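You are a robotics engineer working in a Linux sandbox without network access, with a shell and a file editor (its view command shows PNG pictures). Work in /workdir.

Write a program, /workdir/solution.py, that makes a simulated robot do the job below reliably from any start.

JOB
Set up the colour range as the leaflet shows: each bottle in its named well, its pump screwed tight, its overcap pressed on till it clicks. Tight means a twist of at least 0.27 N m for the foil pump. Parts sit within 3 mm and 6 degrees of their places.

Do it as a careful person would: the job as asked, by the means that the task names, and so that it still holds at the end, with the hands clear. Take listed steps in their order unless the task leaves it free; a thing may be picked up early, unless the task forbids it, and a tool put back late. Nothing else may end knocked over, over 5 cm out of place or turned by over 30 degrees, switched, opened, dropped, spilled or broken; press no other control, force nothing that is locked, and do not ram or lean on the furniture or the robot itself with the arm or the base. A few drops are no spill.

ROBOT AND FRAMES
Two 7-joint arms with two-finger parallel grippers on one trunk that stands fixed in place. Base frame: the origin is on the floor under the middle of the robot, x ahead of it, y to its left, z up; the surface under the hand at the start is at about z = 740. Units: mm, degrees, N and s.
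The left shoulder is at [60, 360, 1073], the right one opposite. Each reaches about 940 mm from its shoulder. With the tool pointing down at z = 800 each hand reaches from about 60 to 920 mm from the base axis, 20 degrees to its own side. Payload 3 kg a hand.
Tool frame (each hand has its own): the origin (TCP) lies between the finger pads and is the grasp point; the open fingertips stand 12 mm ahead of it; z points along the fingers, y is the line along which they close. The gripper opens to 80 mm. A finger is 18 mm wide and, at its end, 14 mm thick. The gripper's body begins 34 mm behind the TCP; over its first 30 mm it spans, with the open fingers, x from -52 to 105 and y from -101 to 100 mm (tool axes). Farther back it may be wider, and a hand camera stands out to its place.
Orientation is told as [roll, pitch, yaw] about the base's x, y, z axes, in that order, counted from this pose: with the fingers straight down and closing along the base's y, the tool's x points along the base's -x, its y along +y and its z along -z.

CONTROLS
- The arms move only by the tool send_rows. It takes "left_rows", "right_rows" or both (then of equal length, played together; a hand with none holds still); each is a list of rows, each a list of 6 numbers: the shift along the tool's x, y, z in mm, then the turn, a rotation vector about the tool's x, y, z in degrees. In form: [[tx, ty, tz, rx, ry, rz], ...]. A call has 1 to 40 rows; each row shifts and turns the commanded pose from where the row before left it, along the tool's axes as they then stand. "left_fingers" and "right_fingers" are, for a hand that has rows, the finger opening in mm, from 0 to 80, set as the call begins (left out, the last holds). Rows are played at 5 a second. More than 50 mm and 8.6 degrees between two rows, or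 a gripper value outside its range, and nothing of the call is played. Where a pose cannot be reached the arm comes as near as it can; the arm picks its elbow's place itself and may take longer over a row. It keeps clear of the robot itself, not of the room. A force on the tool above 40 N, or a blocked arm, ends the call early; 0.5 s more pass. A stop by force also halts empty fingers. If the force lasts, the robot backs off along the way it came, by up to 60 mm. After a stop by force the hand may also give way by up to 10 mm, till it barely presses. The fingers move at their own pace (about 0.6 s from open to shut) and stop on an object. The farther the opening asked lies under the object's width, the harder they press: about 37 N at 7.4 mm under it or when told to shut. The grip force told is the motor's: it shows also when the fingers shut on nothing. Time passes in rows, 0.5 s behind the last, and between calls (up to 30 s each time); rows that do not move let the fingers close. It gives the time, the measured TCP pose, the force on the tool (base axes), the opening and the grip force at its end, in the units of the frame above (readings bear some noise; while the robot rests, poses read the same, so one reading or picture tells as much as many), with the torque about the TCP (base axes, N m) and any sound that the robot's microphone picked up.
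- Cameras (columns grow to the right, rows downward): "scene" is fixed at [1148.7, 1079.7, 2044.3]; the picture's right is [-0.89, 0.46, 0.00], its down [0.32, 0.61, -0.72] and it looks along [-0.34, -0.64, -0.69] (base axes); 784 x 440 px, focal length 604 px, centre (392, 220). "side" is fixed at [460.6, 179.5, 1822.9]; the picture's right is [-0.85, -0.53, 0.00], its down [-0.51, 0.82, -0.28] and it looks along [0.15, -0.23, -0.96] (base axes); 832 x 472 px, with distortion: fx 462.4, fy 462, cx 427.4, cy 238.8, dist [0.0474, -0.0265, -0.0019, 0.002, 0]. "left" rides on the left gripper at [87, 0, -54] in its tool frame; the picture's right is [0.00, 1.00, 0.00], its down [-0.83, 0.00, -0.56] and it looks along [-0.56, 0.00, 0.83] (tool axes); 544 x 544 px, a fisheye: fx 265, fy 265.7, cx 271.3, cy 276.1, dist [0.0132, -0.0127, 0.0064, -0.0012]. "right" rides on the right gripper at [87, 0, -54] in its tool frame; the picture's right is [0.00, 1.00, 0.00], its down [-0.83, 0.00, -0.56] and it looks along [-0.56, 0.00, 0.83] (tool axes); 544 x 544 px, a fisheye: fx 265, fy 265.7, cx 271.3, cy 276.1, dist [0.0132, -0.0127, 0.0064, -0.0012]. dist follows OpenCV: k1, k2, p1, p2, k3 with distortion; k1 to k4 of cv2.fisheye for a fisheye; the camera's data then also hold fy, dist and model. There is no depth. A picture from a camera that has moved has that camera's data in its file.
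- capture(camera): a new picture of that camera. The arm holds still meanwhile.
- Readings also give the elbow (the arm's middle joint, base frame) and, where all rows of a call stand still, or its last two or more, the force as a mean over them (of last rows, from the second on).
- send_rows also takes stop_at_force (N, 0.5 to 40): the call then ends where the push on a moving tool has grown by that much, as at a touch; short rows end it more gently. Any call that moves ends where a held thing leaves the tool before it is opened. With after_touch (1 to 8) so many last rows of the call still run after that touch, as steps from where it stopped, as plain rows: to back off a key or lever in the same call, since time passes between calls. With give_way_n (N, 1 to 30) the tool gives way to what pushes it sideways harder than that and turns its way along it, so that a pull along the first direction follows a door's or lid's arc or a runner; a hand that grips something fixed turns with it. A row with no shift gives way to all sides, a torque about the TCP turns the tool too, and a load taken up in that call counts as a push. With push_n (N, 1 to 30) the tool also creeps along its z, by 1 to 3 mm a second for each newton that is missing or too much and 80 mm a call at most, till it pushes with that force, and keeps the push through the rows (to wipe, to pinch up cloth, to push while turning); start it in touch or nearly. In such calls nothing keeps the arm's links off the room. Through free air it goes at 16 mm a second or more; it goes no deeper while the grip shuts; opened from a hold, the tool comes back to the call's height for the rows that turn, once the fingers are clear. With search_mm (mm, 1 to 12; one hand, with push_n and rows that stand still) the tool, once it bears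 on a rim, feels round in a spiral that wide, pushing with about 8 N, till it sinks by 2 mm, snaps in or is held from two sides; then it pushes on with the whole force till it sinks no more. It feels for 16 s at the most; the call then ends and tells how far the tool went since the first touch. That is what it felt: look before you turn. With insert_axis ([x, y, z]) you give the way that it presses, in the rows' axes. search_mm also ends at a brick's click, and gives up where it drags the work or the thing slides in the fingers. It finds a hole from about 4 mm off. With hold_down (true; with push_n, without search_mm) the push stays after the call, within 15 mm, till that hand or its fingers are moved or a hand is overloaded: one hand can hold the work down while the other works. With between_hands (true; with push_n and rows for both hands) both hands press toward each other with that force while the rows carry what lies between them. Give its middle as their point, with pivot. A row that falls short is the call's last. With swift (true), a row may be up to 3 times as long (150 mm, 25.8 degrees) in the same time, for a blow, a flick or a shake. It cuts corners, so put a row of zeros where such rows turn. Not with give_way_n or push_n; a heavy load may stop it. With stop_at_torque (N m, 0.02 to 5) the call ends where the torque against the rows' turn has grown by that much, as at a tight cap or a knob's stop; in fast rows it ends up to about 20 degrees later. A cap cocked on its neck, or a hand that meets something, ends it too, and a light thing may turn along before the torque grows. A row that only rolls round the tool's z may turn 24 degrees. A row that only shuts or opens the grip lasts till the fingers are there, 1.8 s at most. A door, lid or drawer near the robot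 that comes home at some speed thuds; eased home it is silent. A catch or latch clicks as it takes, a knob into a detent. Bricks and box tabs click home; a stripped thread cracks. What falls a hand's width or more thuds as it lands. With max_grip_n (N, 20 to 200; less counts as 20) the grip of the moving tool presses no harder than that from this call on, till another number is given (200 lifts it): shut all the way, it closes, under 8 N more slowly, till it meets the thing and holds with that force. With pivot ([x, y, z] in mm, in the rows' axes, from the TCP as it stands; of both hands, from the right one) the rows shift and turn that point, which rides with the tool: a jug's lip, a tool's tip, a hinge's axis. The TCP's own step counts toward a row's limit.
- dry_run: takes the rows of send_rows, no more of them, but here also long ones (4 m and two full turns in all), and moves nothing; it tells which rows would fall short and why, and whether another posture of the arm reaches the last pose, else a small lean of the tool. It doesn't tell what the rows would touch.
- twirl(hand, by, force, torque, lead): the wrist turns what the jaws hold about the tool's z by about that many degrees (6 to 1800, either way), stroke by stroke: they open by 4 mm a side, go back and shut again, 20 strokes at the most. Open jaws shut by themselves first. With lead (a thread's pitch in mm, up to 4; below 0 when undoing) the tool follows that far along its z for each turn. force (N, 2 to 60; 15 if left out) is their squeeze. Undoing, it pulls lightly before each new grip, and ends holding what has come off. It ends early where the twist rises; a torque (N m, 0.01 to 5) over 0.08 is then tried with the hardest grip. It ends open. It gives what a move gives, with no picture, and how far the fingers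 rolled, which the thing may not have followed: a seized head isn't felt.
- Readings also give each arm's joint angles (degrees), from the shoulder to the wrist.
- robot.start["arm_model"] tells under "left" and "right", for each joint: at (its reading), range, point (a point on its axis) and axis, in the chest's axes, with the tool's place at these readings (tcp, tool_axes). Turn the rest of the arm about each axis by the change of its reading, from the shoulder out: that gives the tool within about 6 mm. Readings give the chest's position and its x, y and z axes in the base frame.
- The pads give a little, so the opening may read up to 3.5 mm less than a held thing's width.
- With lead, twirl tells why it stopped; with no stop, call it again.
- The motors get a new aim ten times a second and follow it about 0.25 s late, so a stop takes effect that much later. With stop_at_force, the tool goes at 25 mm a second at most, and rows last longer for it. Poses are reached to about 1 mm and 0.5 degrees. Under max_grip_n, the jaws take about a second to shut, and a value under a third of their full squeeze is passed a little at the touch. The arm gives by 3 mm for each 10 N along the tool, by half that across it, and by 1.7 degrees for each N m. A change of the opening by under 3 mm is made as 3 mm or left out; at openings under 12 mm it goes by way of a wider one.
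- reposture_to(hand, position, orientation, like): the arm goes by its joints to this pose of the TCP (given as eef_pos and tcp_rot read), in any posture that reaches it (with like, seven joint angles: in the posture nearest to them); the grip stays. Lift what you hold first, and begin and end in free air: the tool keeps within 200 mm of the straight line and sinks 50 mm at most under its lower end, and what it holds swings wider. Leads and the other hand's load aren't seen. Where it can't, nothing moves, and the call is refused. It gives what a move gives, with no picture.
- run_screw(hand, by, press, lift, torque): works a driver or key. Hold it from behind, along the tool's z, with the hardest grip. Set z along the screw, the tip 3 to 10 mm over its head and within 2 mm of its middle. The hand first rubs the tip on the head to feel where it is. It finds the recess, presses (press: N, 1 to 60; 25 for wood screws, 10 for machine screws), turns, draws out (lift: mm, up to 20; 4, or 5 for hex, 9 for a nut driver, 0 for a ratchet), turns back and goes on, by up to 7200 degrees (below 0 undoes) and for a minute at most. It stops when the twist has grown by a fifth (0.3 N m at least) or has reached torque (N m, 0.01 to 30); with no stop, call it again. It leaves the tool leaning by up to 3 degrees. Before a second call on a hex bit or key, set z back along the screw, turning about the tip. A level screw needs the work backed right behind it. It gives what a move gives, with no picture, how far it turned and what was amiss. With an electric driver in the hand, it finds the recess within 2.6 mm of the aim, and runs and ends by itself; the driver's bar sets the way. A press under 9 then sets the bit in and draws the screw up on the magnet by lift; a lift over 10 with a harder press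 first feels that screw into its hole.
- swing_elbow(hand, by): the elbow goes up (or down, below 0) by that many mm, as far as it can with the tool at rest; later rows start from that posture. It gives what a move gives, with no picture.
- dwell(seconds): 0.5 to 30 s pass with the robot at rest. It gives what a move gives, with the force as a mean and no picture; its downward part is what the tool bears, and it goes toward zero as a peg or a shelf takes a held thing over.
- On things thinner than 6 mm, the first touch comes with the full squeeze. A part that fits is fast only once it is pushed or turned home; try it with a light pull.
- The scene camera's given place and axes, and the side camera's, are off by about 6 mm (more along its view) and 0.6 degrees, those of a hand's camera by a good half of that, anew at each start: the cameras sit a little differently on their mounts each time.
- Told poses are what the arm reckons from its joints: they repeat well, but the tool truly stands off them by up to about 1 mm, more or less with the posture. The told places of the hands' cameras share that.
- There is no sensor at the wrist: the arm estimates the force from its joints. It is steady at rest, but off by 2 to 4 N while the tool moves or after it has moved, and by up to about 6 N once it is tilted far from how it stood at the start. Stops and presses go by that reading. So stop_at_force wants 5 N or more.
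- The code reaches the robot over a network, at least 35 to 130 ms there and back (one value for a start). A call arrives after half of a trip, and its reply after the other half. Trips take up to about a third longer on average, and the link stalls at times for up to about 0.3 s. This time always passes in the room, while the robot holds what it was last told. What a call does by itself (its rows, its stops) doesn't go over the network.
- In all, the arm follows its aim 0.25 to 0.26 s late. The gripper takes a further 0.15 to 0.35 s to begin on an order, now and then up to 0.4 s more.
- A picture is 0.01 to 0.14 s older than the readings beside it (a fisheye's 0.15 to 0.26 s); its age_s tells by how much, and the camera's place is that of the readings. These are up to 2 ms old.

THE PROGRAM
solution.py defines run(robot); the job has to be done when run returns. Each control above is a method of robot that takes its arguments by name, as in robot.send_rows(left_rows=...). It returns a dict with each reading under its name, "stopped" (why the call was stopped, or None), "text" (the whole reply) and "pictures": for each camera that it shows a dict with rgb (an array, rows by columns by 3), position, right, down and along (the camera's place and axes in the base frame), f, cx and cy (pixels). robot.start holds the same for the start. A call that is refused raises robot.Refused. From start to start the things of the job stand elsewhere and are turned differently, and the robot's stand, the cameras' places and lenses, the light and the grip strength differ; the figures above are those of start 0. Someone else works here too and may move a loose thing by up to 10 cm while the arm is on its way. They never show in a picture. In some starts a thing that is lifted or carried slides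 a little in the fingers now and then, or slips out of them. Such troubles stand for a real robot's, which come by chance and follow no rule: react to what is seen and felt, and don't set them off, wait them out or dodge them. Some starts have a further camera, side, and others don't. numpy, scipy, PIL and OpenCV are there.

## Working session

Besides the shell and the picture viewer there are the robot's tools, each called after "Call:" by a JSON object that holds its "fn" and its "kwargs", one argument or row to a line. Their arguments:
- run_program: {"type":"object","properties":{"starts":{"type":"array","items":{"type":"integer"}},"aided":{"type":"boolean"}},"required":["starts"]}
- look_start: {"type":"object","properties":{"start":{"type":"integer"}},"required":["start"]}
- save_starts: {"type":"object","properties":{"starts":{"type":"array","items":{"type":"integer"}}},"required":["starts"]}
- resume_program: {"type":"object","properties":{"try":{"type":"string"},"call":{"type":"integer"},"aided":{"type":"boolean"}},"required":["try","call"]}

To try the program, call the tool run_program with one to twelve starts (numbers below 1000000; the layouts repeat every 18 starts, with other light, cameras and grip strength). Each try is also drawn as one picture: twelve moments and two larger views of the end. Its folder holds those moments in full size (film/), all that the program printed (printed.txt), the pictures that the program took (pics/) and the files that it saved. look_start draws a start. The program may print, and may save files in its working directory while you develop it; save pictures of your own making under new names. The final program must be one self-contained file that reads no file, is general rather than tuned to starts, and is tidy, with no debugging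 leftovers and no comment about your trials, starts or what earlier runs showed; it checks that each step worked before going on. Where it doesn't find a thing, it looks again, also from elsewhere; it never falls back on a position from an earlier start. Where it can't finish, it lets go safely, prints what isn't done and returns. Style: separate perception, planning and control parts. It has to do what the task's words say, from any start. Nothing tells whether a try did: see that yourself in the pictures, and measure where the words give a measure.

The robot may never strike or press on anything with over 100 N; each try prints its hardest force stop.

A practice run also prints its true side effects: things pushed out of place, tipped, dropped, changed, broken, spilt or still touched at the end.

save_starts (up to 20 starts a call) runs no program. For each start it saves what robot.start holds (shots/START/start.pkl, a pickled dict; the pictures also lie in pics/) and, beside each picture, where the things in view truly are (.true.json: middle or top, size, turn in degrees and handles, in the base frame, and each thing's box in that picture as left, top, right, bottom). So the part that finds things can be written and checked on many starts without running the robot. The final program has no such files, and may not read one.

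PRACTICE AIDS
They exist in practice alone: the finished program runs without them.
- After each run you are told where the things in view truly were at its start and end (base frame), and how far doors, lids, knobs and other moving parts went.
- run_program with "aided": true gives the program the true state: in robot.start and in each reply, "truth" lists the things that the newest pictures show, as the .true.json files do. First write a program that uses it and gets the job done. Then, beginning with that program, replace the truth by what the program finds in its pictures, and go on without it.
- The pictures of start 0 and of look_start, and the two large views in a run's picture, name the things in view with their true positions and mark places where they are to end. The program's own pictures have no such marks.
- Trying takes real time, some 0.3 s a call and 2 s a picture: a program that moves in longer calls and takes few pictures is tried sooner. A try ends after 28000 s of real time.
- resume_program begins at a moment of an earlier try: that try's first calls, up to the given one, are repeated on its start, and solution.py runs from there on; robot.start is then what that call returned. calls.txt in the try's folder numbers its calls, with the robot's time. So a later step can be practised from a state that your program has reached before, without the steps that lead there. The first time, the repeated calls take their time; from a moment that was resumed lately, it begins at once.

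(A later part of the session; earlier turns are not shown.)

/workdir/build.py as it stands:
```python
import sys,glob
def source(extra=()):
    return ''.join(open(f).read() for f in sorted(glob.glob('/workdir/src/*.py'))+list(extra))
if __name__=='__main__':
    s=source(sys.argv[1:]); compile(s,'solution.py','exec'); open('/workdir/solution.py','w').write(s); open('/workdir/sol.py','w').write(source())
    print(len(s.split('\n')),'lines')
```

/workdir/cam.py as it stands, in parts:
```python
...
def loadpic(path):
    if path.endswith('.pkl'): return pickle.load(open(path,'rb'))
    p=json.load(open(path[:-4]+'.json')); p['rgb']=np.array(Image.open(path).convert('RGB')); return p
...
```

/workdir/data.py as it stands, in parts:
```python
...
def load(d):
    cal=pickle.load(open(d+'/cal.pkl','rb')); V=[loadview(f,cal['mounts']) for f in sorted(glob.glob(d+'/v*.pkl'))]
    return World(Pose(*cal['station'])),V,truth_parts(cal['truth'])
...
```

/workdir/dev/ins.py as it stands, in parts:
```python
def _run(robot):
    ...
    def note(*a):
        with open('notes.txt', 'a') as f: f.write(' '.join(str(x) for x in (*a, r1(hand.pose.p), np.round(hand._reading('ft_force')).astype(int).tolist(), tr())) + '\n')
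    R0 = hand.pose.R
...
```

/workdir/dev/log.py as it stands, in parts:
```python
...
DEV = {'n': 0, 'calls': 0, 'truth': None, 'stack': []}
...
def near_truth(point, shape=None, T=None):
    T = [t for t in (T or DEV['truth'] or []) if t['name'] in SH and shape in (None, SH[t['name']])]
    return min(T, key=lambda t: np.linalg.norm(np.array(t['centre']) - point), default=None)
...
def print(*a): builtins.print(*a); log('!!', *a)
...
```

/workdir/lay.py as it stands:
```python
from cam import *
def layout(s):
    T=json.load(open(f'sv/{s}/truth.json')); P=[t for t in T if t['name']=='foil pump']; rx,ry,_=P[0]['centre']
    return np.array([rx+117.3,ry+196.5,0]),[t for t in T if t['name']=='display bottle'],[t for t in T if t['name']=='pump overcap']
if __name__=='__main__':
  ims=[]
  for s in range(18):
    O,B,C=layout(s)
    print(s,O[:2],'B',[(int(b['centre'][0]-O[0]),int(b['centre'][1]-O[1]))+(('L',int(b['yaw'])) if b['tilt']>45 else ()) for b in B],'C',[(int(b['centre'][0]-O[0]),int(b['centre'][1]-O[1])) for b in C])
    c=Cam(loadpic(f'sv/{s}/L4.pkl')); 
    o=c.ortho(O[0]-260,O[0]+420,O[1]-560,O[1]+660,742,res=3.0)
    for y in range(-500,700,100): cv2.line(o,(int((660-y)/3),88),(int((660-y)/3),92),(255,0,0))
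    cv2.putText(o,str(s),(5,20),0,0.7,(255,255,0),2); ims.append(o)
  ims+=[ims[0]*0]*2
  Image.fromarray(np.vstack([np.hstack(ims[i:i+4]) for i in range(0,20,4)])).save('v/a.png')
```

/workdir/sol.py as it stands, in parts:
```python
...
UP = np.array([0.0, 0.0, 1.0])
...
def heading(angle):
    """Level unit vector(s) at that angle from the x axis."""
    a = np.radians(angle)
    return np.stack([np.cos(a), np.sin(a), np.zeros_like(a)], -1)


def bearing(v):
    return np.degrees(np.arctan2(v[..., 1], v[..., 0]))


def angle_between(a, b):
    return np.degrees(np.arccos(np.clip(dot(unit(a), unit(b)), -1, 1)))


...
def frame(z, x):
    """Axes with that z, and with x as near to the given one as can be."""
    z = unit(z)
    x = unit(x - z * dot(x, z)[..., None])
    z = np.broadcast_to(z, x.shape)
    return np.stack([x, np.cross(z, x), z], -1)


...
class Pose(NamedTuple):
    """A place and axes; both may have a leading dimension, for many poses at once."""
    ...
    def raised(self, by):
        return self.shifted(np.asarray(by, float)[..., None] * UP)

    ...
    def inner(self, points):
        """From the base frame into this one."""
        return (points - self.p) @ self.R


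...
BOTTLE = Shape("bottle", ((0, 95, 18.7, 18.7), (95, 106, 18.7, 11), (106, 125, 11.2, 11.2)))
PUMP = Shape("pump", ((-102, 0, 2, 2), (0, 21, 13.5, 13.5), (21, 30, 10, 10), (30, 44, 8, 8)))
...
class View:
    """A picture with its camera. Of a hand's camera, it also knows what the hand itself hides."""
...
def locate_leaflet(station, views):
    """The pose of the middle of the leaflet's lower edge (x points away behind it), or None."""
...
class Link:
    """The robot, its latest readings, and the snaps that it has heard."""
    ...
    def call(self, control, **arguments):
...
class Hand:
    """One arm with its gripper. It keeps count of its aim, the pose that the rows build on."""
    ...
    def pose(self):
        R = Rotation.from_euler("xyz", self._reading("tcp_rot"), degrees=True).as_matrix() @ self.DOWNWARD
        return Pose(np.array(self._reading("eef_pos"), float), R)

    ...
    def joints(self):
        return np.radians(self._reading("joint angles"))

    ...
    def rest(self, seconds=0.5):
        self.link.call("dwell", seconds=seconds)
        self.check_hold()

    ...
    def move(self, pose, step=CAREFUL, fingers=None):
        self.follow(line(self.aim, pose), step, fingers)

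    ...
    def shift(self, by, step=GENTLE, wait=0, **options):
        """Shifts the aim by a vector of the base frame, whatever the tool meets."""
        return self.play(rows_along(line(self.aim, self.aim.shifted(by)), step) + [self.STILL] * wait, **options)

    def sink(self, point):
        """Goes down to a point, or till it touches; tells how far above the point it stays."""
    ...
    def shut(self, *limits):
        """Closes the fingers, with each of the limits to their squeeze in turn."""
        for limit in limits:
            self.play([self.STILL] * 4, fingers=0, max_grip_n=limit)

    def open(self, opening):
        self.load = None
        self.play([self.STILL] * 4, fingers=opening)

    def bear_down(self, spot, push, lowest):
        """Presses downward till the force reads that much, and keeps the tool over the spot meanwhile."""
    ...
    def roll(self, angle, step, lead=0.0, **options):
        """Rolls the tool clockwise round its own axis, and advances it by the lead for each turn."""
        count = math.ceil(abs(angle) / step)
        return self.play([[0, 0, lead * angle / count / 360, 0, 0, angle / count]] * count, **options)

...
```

```bash
cd /workdir && cat > dev/tq.py <<'E'
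def _run(robot):
    link = Link(robot); hand = Hand(link, 'left')
    class J: pass
    J.arms = J; J.hands = {'left': hand}; DEV['job'] = J; DEV['stack'].append('screw')
    def tr():
        p, b = near_truth(hand.pose.p - 55 * UP, PUMP), near_truth(hand.pose.p - 75 * UP, BOTTLE)
        return f"d{hand.pose.p[2]-p['centre'][2]:.1f} rel{(b['yaw']-p['yaw'])%360:.0f} tilt{b['tilt']} F{hand.push:.0f} q7 {np.degrees(hand.joints[6]):.0f}"
    def note(*a):
        with open('notes.txt', 'a') as f: f.write(' '.join(str(x) for x in (*a, tr())) + '\n')
    hand.rest(); idle = hand.push; spot = hand.pose.p.copy(); R0 = hand.pose.R
    def ease():
        hand.shift(hand.pose.p - hand.aim.p, 6.0); hand.pressing = False
    def trial(tag, thr, push, angle=30):
        if push: hand.bear_down(spot, idle + push, 870)
        a = hand.pose.R; s = hand.roll(angle, 5, stop_at_torque=thr)
        note(tag, push, thr, 'FIRED' if s else '-', round(float(angle_between(a[:, 0], hand.pose.R[:, 0]))))
    def regrip(z):
        ease(); hand.open(41); note('opened')
        hand.roll(-(90 - np.degrees(hand.joints[6])), 20); hand.move(Pose(np.r_[spot[:2], z + 2], R0)); hand.sink(np.r_[spot[:2], z]); hand.shut(20., 200.); note('gripped')
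    regrip(889.5)
    for thr in (0.04, 0.08, 0.12, 0.16, 0.2, 0.24, 0.28): trial('running', thr, 32)
    hand.bear_down(spot, idle + 32, 870); hand.roll(np.degrees(hand.joints[6]) + 180, 15, 3.0); note('stroke')
    regrip(887.5)
    for _ in range(2): hand.bear_down(spot, idle + 32, 870); hand.roll(140, 15, 3.0); note('stroke')
    regrip(885.0)
    for thr in (0.3, 0.35, 0.4, 0.45, 0.5, 0.55, 0.3): trial('spin', thr, 32)
    regrip(885.0)
    for push, thr in ((16, 0.15), (16, 0.2), (16, 0.25), (16, 0.3), (24, 0.25), (24, 0.3), (24, 0.35), (24, 0.4)): trial('spin', thr, push)
    ease(); hand.open(41); note('opened'); hand.move(hand.aim.raised(60)); note('left')
    for thr in (0.04, 0.08, 0.12, 0.16, 0.2):
        hand.roll(-40, 20); trial('air', thr, 0)
    hand.move(Pose(np.array([520., 100, 1000]), frame(-UP, heading(180.))), 25)
    for by in (0, 100, -60, -60, 200):
        if by: link.call('swing_elbow', hand='left', by=by)
        note('elbow', by, link.readings['left_elbow'], link.readings['left_joint angles'], link.readings['time'], link.readings['text'][-150:].replace('\n', '/'))
    note('right', link.readings['right_elbow'], link.readings['right_joint angles'])
E
python build.py dev/log.py dev/tq.py
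```

```text
2227 lines
```

Call:
{"fn": "resume_program", "kwargs": {
  "try": "028_start7",
  "call": 265,
  "aided": true
}}

```text
start 7: the program ran to its end; ended at 507 s after 110 calls; force stops 0; side effects: none; picture: runs/029_start7/film.png
truly, at the start (base frame, mm): display bottle middle [478.0, 131.0, 812.0], turned -11.0 degrees; display bottle middle [699.0, 346.0, 812.0], turned -84.0 degrees; display bottle middle [504.0, 276.0, 812.0], turned 12.0 degrees; display bottle middle [481.0, 68.0, 812.0], turned -154.0 degrees; display bottle middle [547.0, 397.0, 812.0], turned 66.0 degrees; foil pump middle [487.0, -226.0, 829.0], turned -90.0 degrees; pump overcap middle [425.0, 87.0, 761.0], turned 25.0 degrees; foil pump middle [487.0, -276.0, 829.0], turned -90.0 degrees; pump overcap middle [691.0, 135.0, 761.0], turned -172.0 degrees; foil pump middle [487.0, -326.0, 829.0], turned -90.0 degrees; pump overcap middle [645.0, 197.0, 761.0], turned -85.0 degrees; foil pump middle [487.0, -376.0, 829.0], turned -90.0 degrees; pump overcap middle [447.0, 9.0, 761.0], turned -64.0 degrees; foil pump middle [487.0, -426.0, 829.0], turned -90.0 degrees; pump overcap middle [474.0, -117.0, 761.0], turned 27.0 degrees; second foil pump head middle [487.0, -276.0, 901.0], slid to -0.0 (shut 0.0, open 5.0)
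truly, at the end (base frame, mm): display bottle middle [607.0, 97.0, 820.0], turned 47.0 degrees; display bottle middle [606.0, 34.0, 820.0], turned -115.0 degrees; display bottle middle [606.0, -31.0, 820.0], turned 12.0 degrees; display bottle middle [606.0, -95.0, 820.0], turned -153.0 degrees; display bottle middle [606.0, -160.0, 820.0], turned 35.0 degrees; foil pump middle [607.0, 97.0, 831.0], turned -153.0 degrees; pump overcap middle [425.0, 87.0, 761.0], turned 25.0 degrees; foil pump middle [487.0, -276.0, 829.0], turned -90.0 degrees; pump overcap middle [691.0, 135.0, 761.0], turned -172.0 degrees; foil pump middle [487.0, -326.0, 829.0], turned -90.0 degrees; pump overcap middle [645.0, 197.0, 761.0], turned -85.0 degrees; foil pump middle [487.0, -376.0, 829.0], turned -90.0 degrees; pump overcap middle [447.0, 9.0, 761.0], turned -64.0 degrees; foil pump middle [487.0, -426.0, 829.0], turned -90.0 degrees; pump overcap middle [474.0, -117.0, 761.0], turned 27.0 degrees; first foil pump head middle [607.0, 97.0, 903.0], slid to -0.0 (shut 0.0, open 5.0)
truly, parts that move: second foil pump head slides from 0 (shut) to 5 (open) mm: -0 at the start, -0 to -0 on the way, -0 at the end; first foil pump head slides from 0 (shut) to 5 (open) mm: -0 at the start, -0 to -0 on the way, -0 at the end; third foil pump head slides from 0 (shut) to 5 (open) mm: -0 at the start, -0 to -0 on the way, -0 at the end; fifth foil pump head slides from 0 (shut) to 5 (open) mm: -0 at the start, -0 to -0 on the way, -0 at the end
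```

```bash
cd /workdir && cut -c1-260 runs/029_start7/notes.txt; tail -1 runs/029_start7/log.txt
```

```text
opened d52.8 rel20 tilt0 F1 q7 89
gripped d54.5 rel20 tilt1 F-1 q7 89
running 32 0.04 - 30 d53.6 rel49 tilt0 F34 q7 61
running 32 0.08 - 30 d54.3 rel77 tilt0 F33 q7 33
running 32 0.12 - 30 d54.0 rel106 tilt1 F30 q7 6
running 32 0.16 FIRED 23 d54.1 rel129 tilt1 F4 q7 -16
running 32 0.2 - 30 d53.1 rel157 tilt1 F31 q7 -44
running 32 0.24 - 30 d53.9 rel185 tilt1 F35 q7 -71
running 32 0.28 FIRED 16 d53.3 rel201 tilt1 F7 q7 -86
stroke d53.5 rel295 tilt1 F32 q7 -171
opened d53.0 rel295 tilt0 F1 q7 -171
gripped d53.9 rel295 tilt1 F1 q7 92
stroke d54.3 rel74 tilt1 F33 q7 -37
stroke d54.2 rel192 tilt1 F32 q7 -166
opened d53.7 rel193 tilt0 F1 q7 -166
gripped d53.8 rel193 tilt1 F0 q7 93
spin 32 0.3 FIRED 5 d52.8 rel193 tilt0 F3 q7 88
spin 32 0.35 FIRED 3 d52.5 rel193 tilt0 F4 q7 85
spin 32 0.4 FIRED 5 d52.6 rel194 tilt1 F5 q7 81
spin 32 0.45 - 30 d53.1 rel198 tilt0 F34 q7 54
spin 32 0.5 - 30 d52.6 rel198 tilt1 F33 q7 26
spin 32 0.55 - 30 d52.6 rel199 tilt1 F33 q7 -2
spin 32 0.3 FIRED 3 d52.1 rel200 tilt1 F6 q7 -4
opened d52.1 rel200 tilt0 F-0 q7 -4
gripped d53.9 rel200 tilt1 F2 q7 94
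spin 16 0.15 FIRED 10 d53.7 rel200 tilt1 F4 q7 85
spin 16 0.2 - 30 d54.0 rel200 tilt1 F16 q7 58
spin 16 0.25 - 30 d53.9 rel200 tilt0 F19 q7 30
spin 16 0.3 - 30 d53.9 rel200 tilt0 F19 q7 3
spin 24 0.25 FIRED 9 d54.1 rel200 tilt0 F5 q7 -6
spin 24 0.3 - 30 d54.0 rel200 tilt1 F23 q7 -33
spin 24 0.35 FIRED 24 d53.3 rel200 tilt1 F5 q7 -56
spin 24 0.4 FIRED 4 d53.2 rel200 tilt1 F6 q7 -60
opened d52.3 rel200 tilt0 F0 q7 -60
left d112.5 rel200 tilt0 F2 q7 -62
air 0 0.04 - 31 d112.3 rel200 tilt0 F-0 q7 -52
air 0 0.08 FIRED 18 d112.7 rel200 tilt0 F0 q7 -30
air 0 0.12 - 30 d112.1 rel200 tilt0 F1 q7 -21
air 0 0.16 - 30 d112.4 rel200 tilt0 F-0 q7 -11
air 0 0.2 - 30 d112.7 rel200 tilt0 F2 q7 -2
elbow 0 [138.8, 315.9, 1387.0] [22.2, 1.4, 7.3, 127.8, -0.4, 50.8, 29.8] 500.3 bout the tool's z of: [230.0, -80.0]/chest position: [0.2, -0.2, 1073.2]/chest axes: [[1.0, 0.0, -0.0002], [0.0, 1.0, 0.0001], [0.0002, -0.0001, 1.0]] d169.4 rel200 tilt0 F-0 q7 30
elbow 100 [140.1, 316.1, 1387.1] [22.2, 1.6, 7.3, 127.7, -0.3, 51.0, 29.5] 501.2 88.3, -3.7]/right_elbow: [-141.0, -386.8, 1329.1]/chest position: [-0.0, -0.1, 1073.2]/chest axes: [[1.0, 0.0, 0.0], [0.0, 1.0, 0.0], [0.0, 0.0, 1.0]] d169.4 rel200 tilt0 F-0 q7 3
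elbow -60 [240.9, 468.1, 1323.0] [-53.9, 38.1, 90.9, 124.7, -43.3, 64.1, 59.8] 504.1 right_elbow: [-141.0, -386.8, 1329.1]/chest position: [0.3, 0.2, 1073.2]/chest axes: [[1.0, 0.0, -0.0003], [0.0, 1.0, -0.0003], [0.0003, 0.0003, 1.0]] d169.0 rel200 tilt0 F2 q
elbow -60 [279.1, 508.9, 1263.1] [-52.3, 54.3, 95.0, 123.1, -56.8, 75.1, 67.7] 505.3 ight_elbow: [-141.0, -386.8, 1329.1]/chest position: [0.1, -0.0, 1073.2]/chest axes: [[1.0, 0.0, -0.0001], [0.0, 1.0, -0.0001], [0.0001, 0.0001, 1.0]] d169.0 rel200 tilt0 F1 q
elbow 200 [172.0, 368.9, 1380.1] [-51.5, 12.1, 82.7, 127.2, -15.2, 52.4, 40.3] 507.0 88.3, -3.7]/right_elbow: [-141.0, -386.8, 1329.1]/chest position: [-0.1, -0.2, 1073.2]/chest axes: [[1.0, 0.0, 0.0], [0.0, 1.0, 0.0], [0.0, 0.0, 1.0]] d169.1 rel200 tilt0 F1 q
right [-141.0, -386.8, 1329.1] [3.0, -52.7, -11.4, 144.1, -8.9, 88.3, -3.7] d169.1 rel200 tilt0 F1 q7 40
end; real 276 pics 0 calls 110
```

```bash
cd /workdir && ls runs | tr '\n' ' '; cat src/b3_leaflet.py; python -c "
import pickle
r=pickle.load(open('runs/028_start7/v095.pkl','rb'))
for t in r['truth'][:40]:
    if t['name'] in ('foil pump','pump hanger') or 'leaf' in t['name']: print({k:v for k,v in t.items() if k!='box'}); break
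print(sorted({t['name'] for t in r['truth']}))"; cat t16.py | head -30
```

```text
002_start0 003_start0 003_start1 003_start2 003_start3 003_start4 003_start5 003_start6 003_start7 003_start8 004_start10 004_start11 004_start12 004_start13 004_start14 004_start15 004_start16 004_start17 004_start9 005_start12 005_start7 006_start7 007_start12 008_start7 009_start7 010_start7 011_start7 012_start7 013_start7 014_start7 015_start7 016_start7 017_start7 018_start0 019_start18 019_start19 019_start20 019_start21 019_start22 019_start23 019_start24 019_start25 019_start26 020_start7 021_start4 022_start7 023_start7 024_start7 025_start7 026_start7 027_start7 028_start0 028_start4 028_start7 029_start7 

def locate_leaflet(station, views):
    """The pose of the middle of the leaflet's lower edge (x points away behind it), or None."""
    rise = np.array([math.sin(math.radians(LEAFLET_LEAN)), 0, math.cos(math.radians(LEAFLET_LEAN))])
    sideways = np.array([0.0, 1.0, 0.0])
    width, height = np.linspace(-0.46, 0.46, 9) * LEAFLET_WIDTH, np.linspace(0.05, 0.95, 8) * LEAFLET_HEIGHT
    points = np.vstack([np.outer(width, sideways) + up * rise for up in (0, LEAFLET_HEIGHT)] +
                       [np.outer(height, rise) + side * LEAFLET_WIDTH / 2 * sideways for side in (1, -1)])
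    tangents = np.vstack([np.tile(sideways, (2 * len(width), 1)), np.tile(rise, (2 * len(height), 1))])

    def poses(x):
        return Pose(station.outer(np.c_[x[:, :2], np.full(len(x), TABLE.top + LEAFLET_LEDGE)]), station.R @ turn(UP, x[:, 2]))

    def score(x):
        at = poses(x)
        edge, along = at.outer(points), tangents @ np.swapaxes(at.R, 1, 2)
        supports = [view.support(edge, along, SOFT) for view in views]
        return sum((s.clip(0) * seen).sum(1) for s, seen in supports) / (sum(seen.sum(1) for _, seen in supports) + 40)

    coarse = grid(np.arange(100, 300, 5), np.arange(-200, 200, 6), np.arange(-24, 25, 2))
    scores = np.concatenate([score(block) for block in np.array_split(coarse, 12)])
    best, quality = max((climb(score, x, [5, 5, 2], 3) for x in coarse[np.argsort(-scores)[:12]]), key=lambda fit: fit[1])
    return poses(best[None]).at(0) if quality > 0.35 else None
{'name': 'foil pump', 'centre': [606.0, 98.0, 831.0], 'size': [27.0, 27.0, 132.0], 'yaw': 20.0, 'tilt': 0, 'foot_top_z': [765.0, 897.0]}
['display bottle', 'first foil pump head', 'foil pump', 'pump overcap']
from data import *
import sys
def held_of(v): n,f,a=v.rec['load']; return Part({s.name:s for s in SHAPES}[n],f,a)
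def cen(p): return p.point((p.shape.top+p.shape.bottom)/2-7*(p.shape is PUMP))
if __name__=='__main__':
  ims=[]
  for d in sys.argv[1:]:
    for f in sorted(glob.glob(d+'/v*.pkl')):
        r=pickle.load(open(f,'rb'))
        if not r['load']: continue
        v=loadview(f); h=held_of(v); t0=time.time(); g,q=refit_held(h,[v]); w=h.carried_by(v.tool)
        T=[t for t in r['truth'] if SH.get(t['name']) is h.shape]; t=min(T,key=lambda t:np.linalg.norm(t['centre']-cen(w))); c=v.tool.inner(np.array(t['centre'],float))
        ang=lambda p:np.degrees(np.arctan2(p.axis[0],-p.axis[2]))
        print(f[-7:-4],h.shape.name,'phi %.0f'%ang(h),'nominal err',(cen(h)-c)[[0,2]],'fit err',(cen(g)-c)[[0,2]],'dphi %.1f'%(ang(g)-ang(h)),'tilt',t['tilt'],'q %.2f'%q,'q0 %.2f'%Tracing(h,[v.from_tool()]).certainty())
        ims.append(overlay(v,g.carried_by(v.tool),half=75 if h.shape is not CAP else 28,n=320,gain=1.3,spacing=2.5,centre=cen(w),up=v.tool.R[:,0]-v.tool.R[:,2]*0.0 if 0 else np.cross(v.tool.R[:,1],cen(w)-v.pose.p)))
  sheet(ims[:20],5)
```

```bash
cd /workdir && ls sv/0 | tr '\n' ' '; grep -n "def loadpic" -A8 cam.py; cat > leaf.py <<'E'
from data import *
from lay import layout
from cam import loadpic
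out={}
for s in range(18):
    O,_,_=layout(s); st=Pose(np.array([O[0],O[1],775.]),np.eye(3))
    V=[View(loadpic(f)) for f in sorted(glob.glob(f'sv/{s}/[LR]*.pkl'))][:7]
    l=locate_leaflet(st,V); out[s]=l and tuple(l); print(s,O[:2],l and (st.inner(l.p)[:2],round(float(bearing(l.R[:,0])))),flush=True)
pickle.dump(out,open('leaflets.pkl','wb'))
E
time python leaf.py
```

```text
L0.pkl L0.png L1.pkl L1.png L2.pkl L2.png L3.pkl L3.png L4.pkl L4.png L5.pkl L5.png L6.pkl L6.png L7.pkl L7.png L8.pkl L8.png R0.pkl R0.png R1.pkl R1.png R2.pkl R2.png R3.pkl R3.png calls.txt film film.png pics printed.txt solution.py truth.json truth_end.json 3:def loadpic(path):
4-    if path.endswith('.pkl'): return pickle.load(open(path,'rb'))
5-    p=json.load(open(path[:-4]+'.json')); p['rgb']=np.array(Image.open(path).convert('RGB')); return p
6-class Cam:
7-    def __init__(s,p):
8-        s.rgb=p['rgb']; s.pos=np.array(p['position'],float)
9-        R=np.array([p['right'],p['down'],p['along']],float).T
10-        u,_,vt=np.linalg.svd(R); s.R=u@vt
11-        s.fx=p['f']; s.fy=p.get('fy',p['f']); s.cx=p['cx']; s.cy=p['cy']; s.model=p.get('model'); s.k=np.array(p.get('dist',[0]*5),float)
0 [754.3 -29.5] (array([148.3,  44.2]), -1)
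1 [ 754.3 -129.5] None
2 [754.3 -29.5] (array([160. ,   6.1]), -4)
3 [ 604.3 -129.5] (array([181.7, -14.6]), -11)
4 [654.3 -29.5] None
5 [704.3 -29.5] (array([167.5,  21. ]), -6)
6 [704.3 -79.5] (array([156.1, -19. ]), -5)
7 [604.3 -29.5] (array([148.1, -97.6]), 2)
8 [604.3  20.5] None
9 [ 654.3 -129.5] (array([146.1, -53.5]), 3)
10 [654.3 -79.5] (array([166.1,  19.5]), -2)
11 [604.3 -29.5] None
12 [654.3 -29.5] (array([147.2,  -9.1]), 0)
13 [ 604.3 -129.5] (array([165.6, -55.2]), -5)
14 [604.3 -29.5] (array([165. , -16.5]), -1)
15 [704.3 -29.5] None
16 [654.3 -29.5] (array([131.4, -21.9]), -1)
17 [ 554.3 -129.5] (array([ 159.2, -112.4]), -2)
real	0m46.109s
user	0m43.784s
sys	0m2.671s
```

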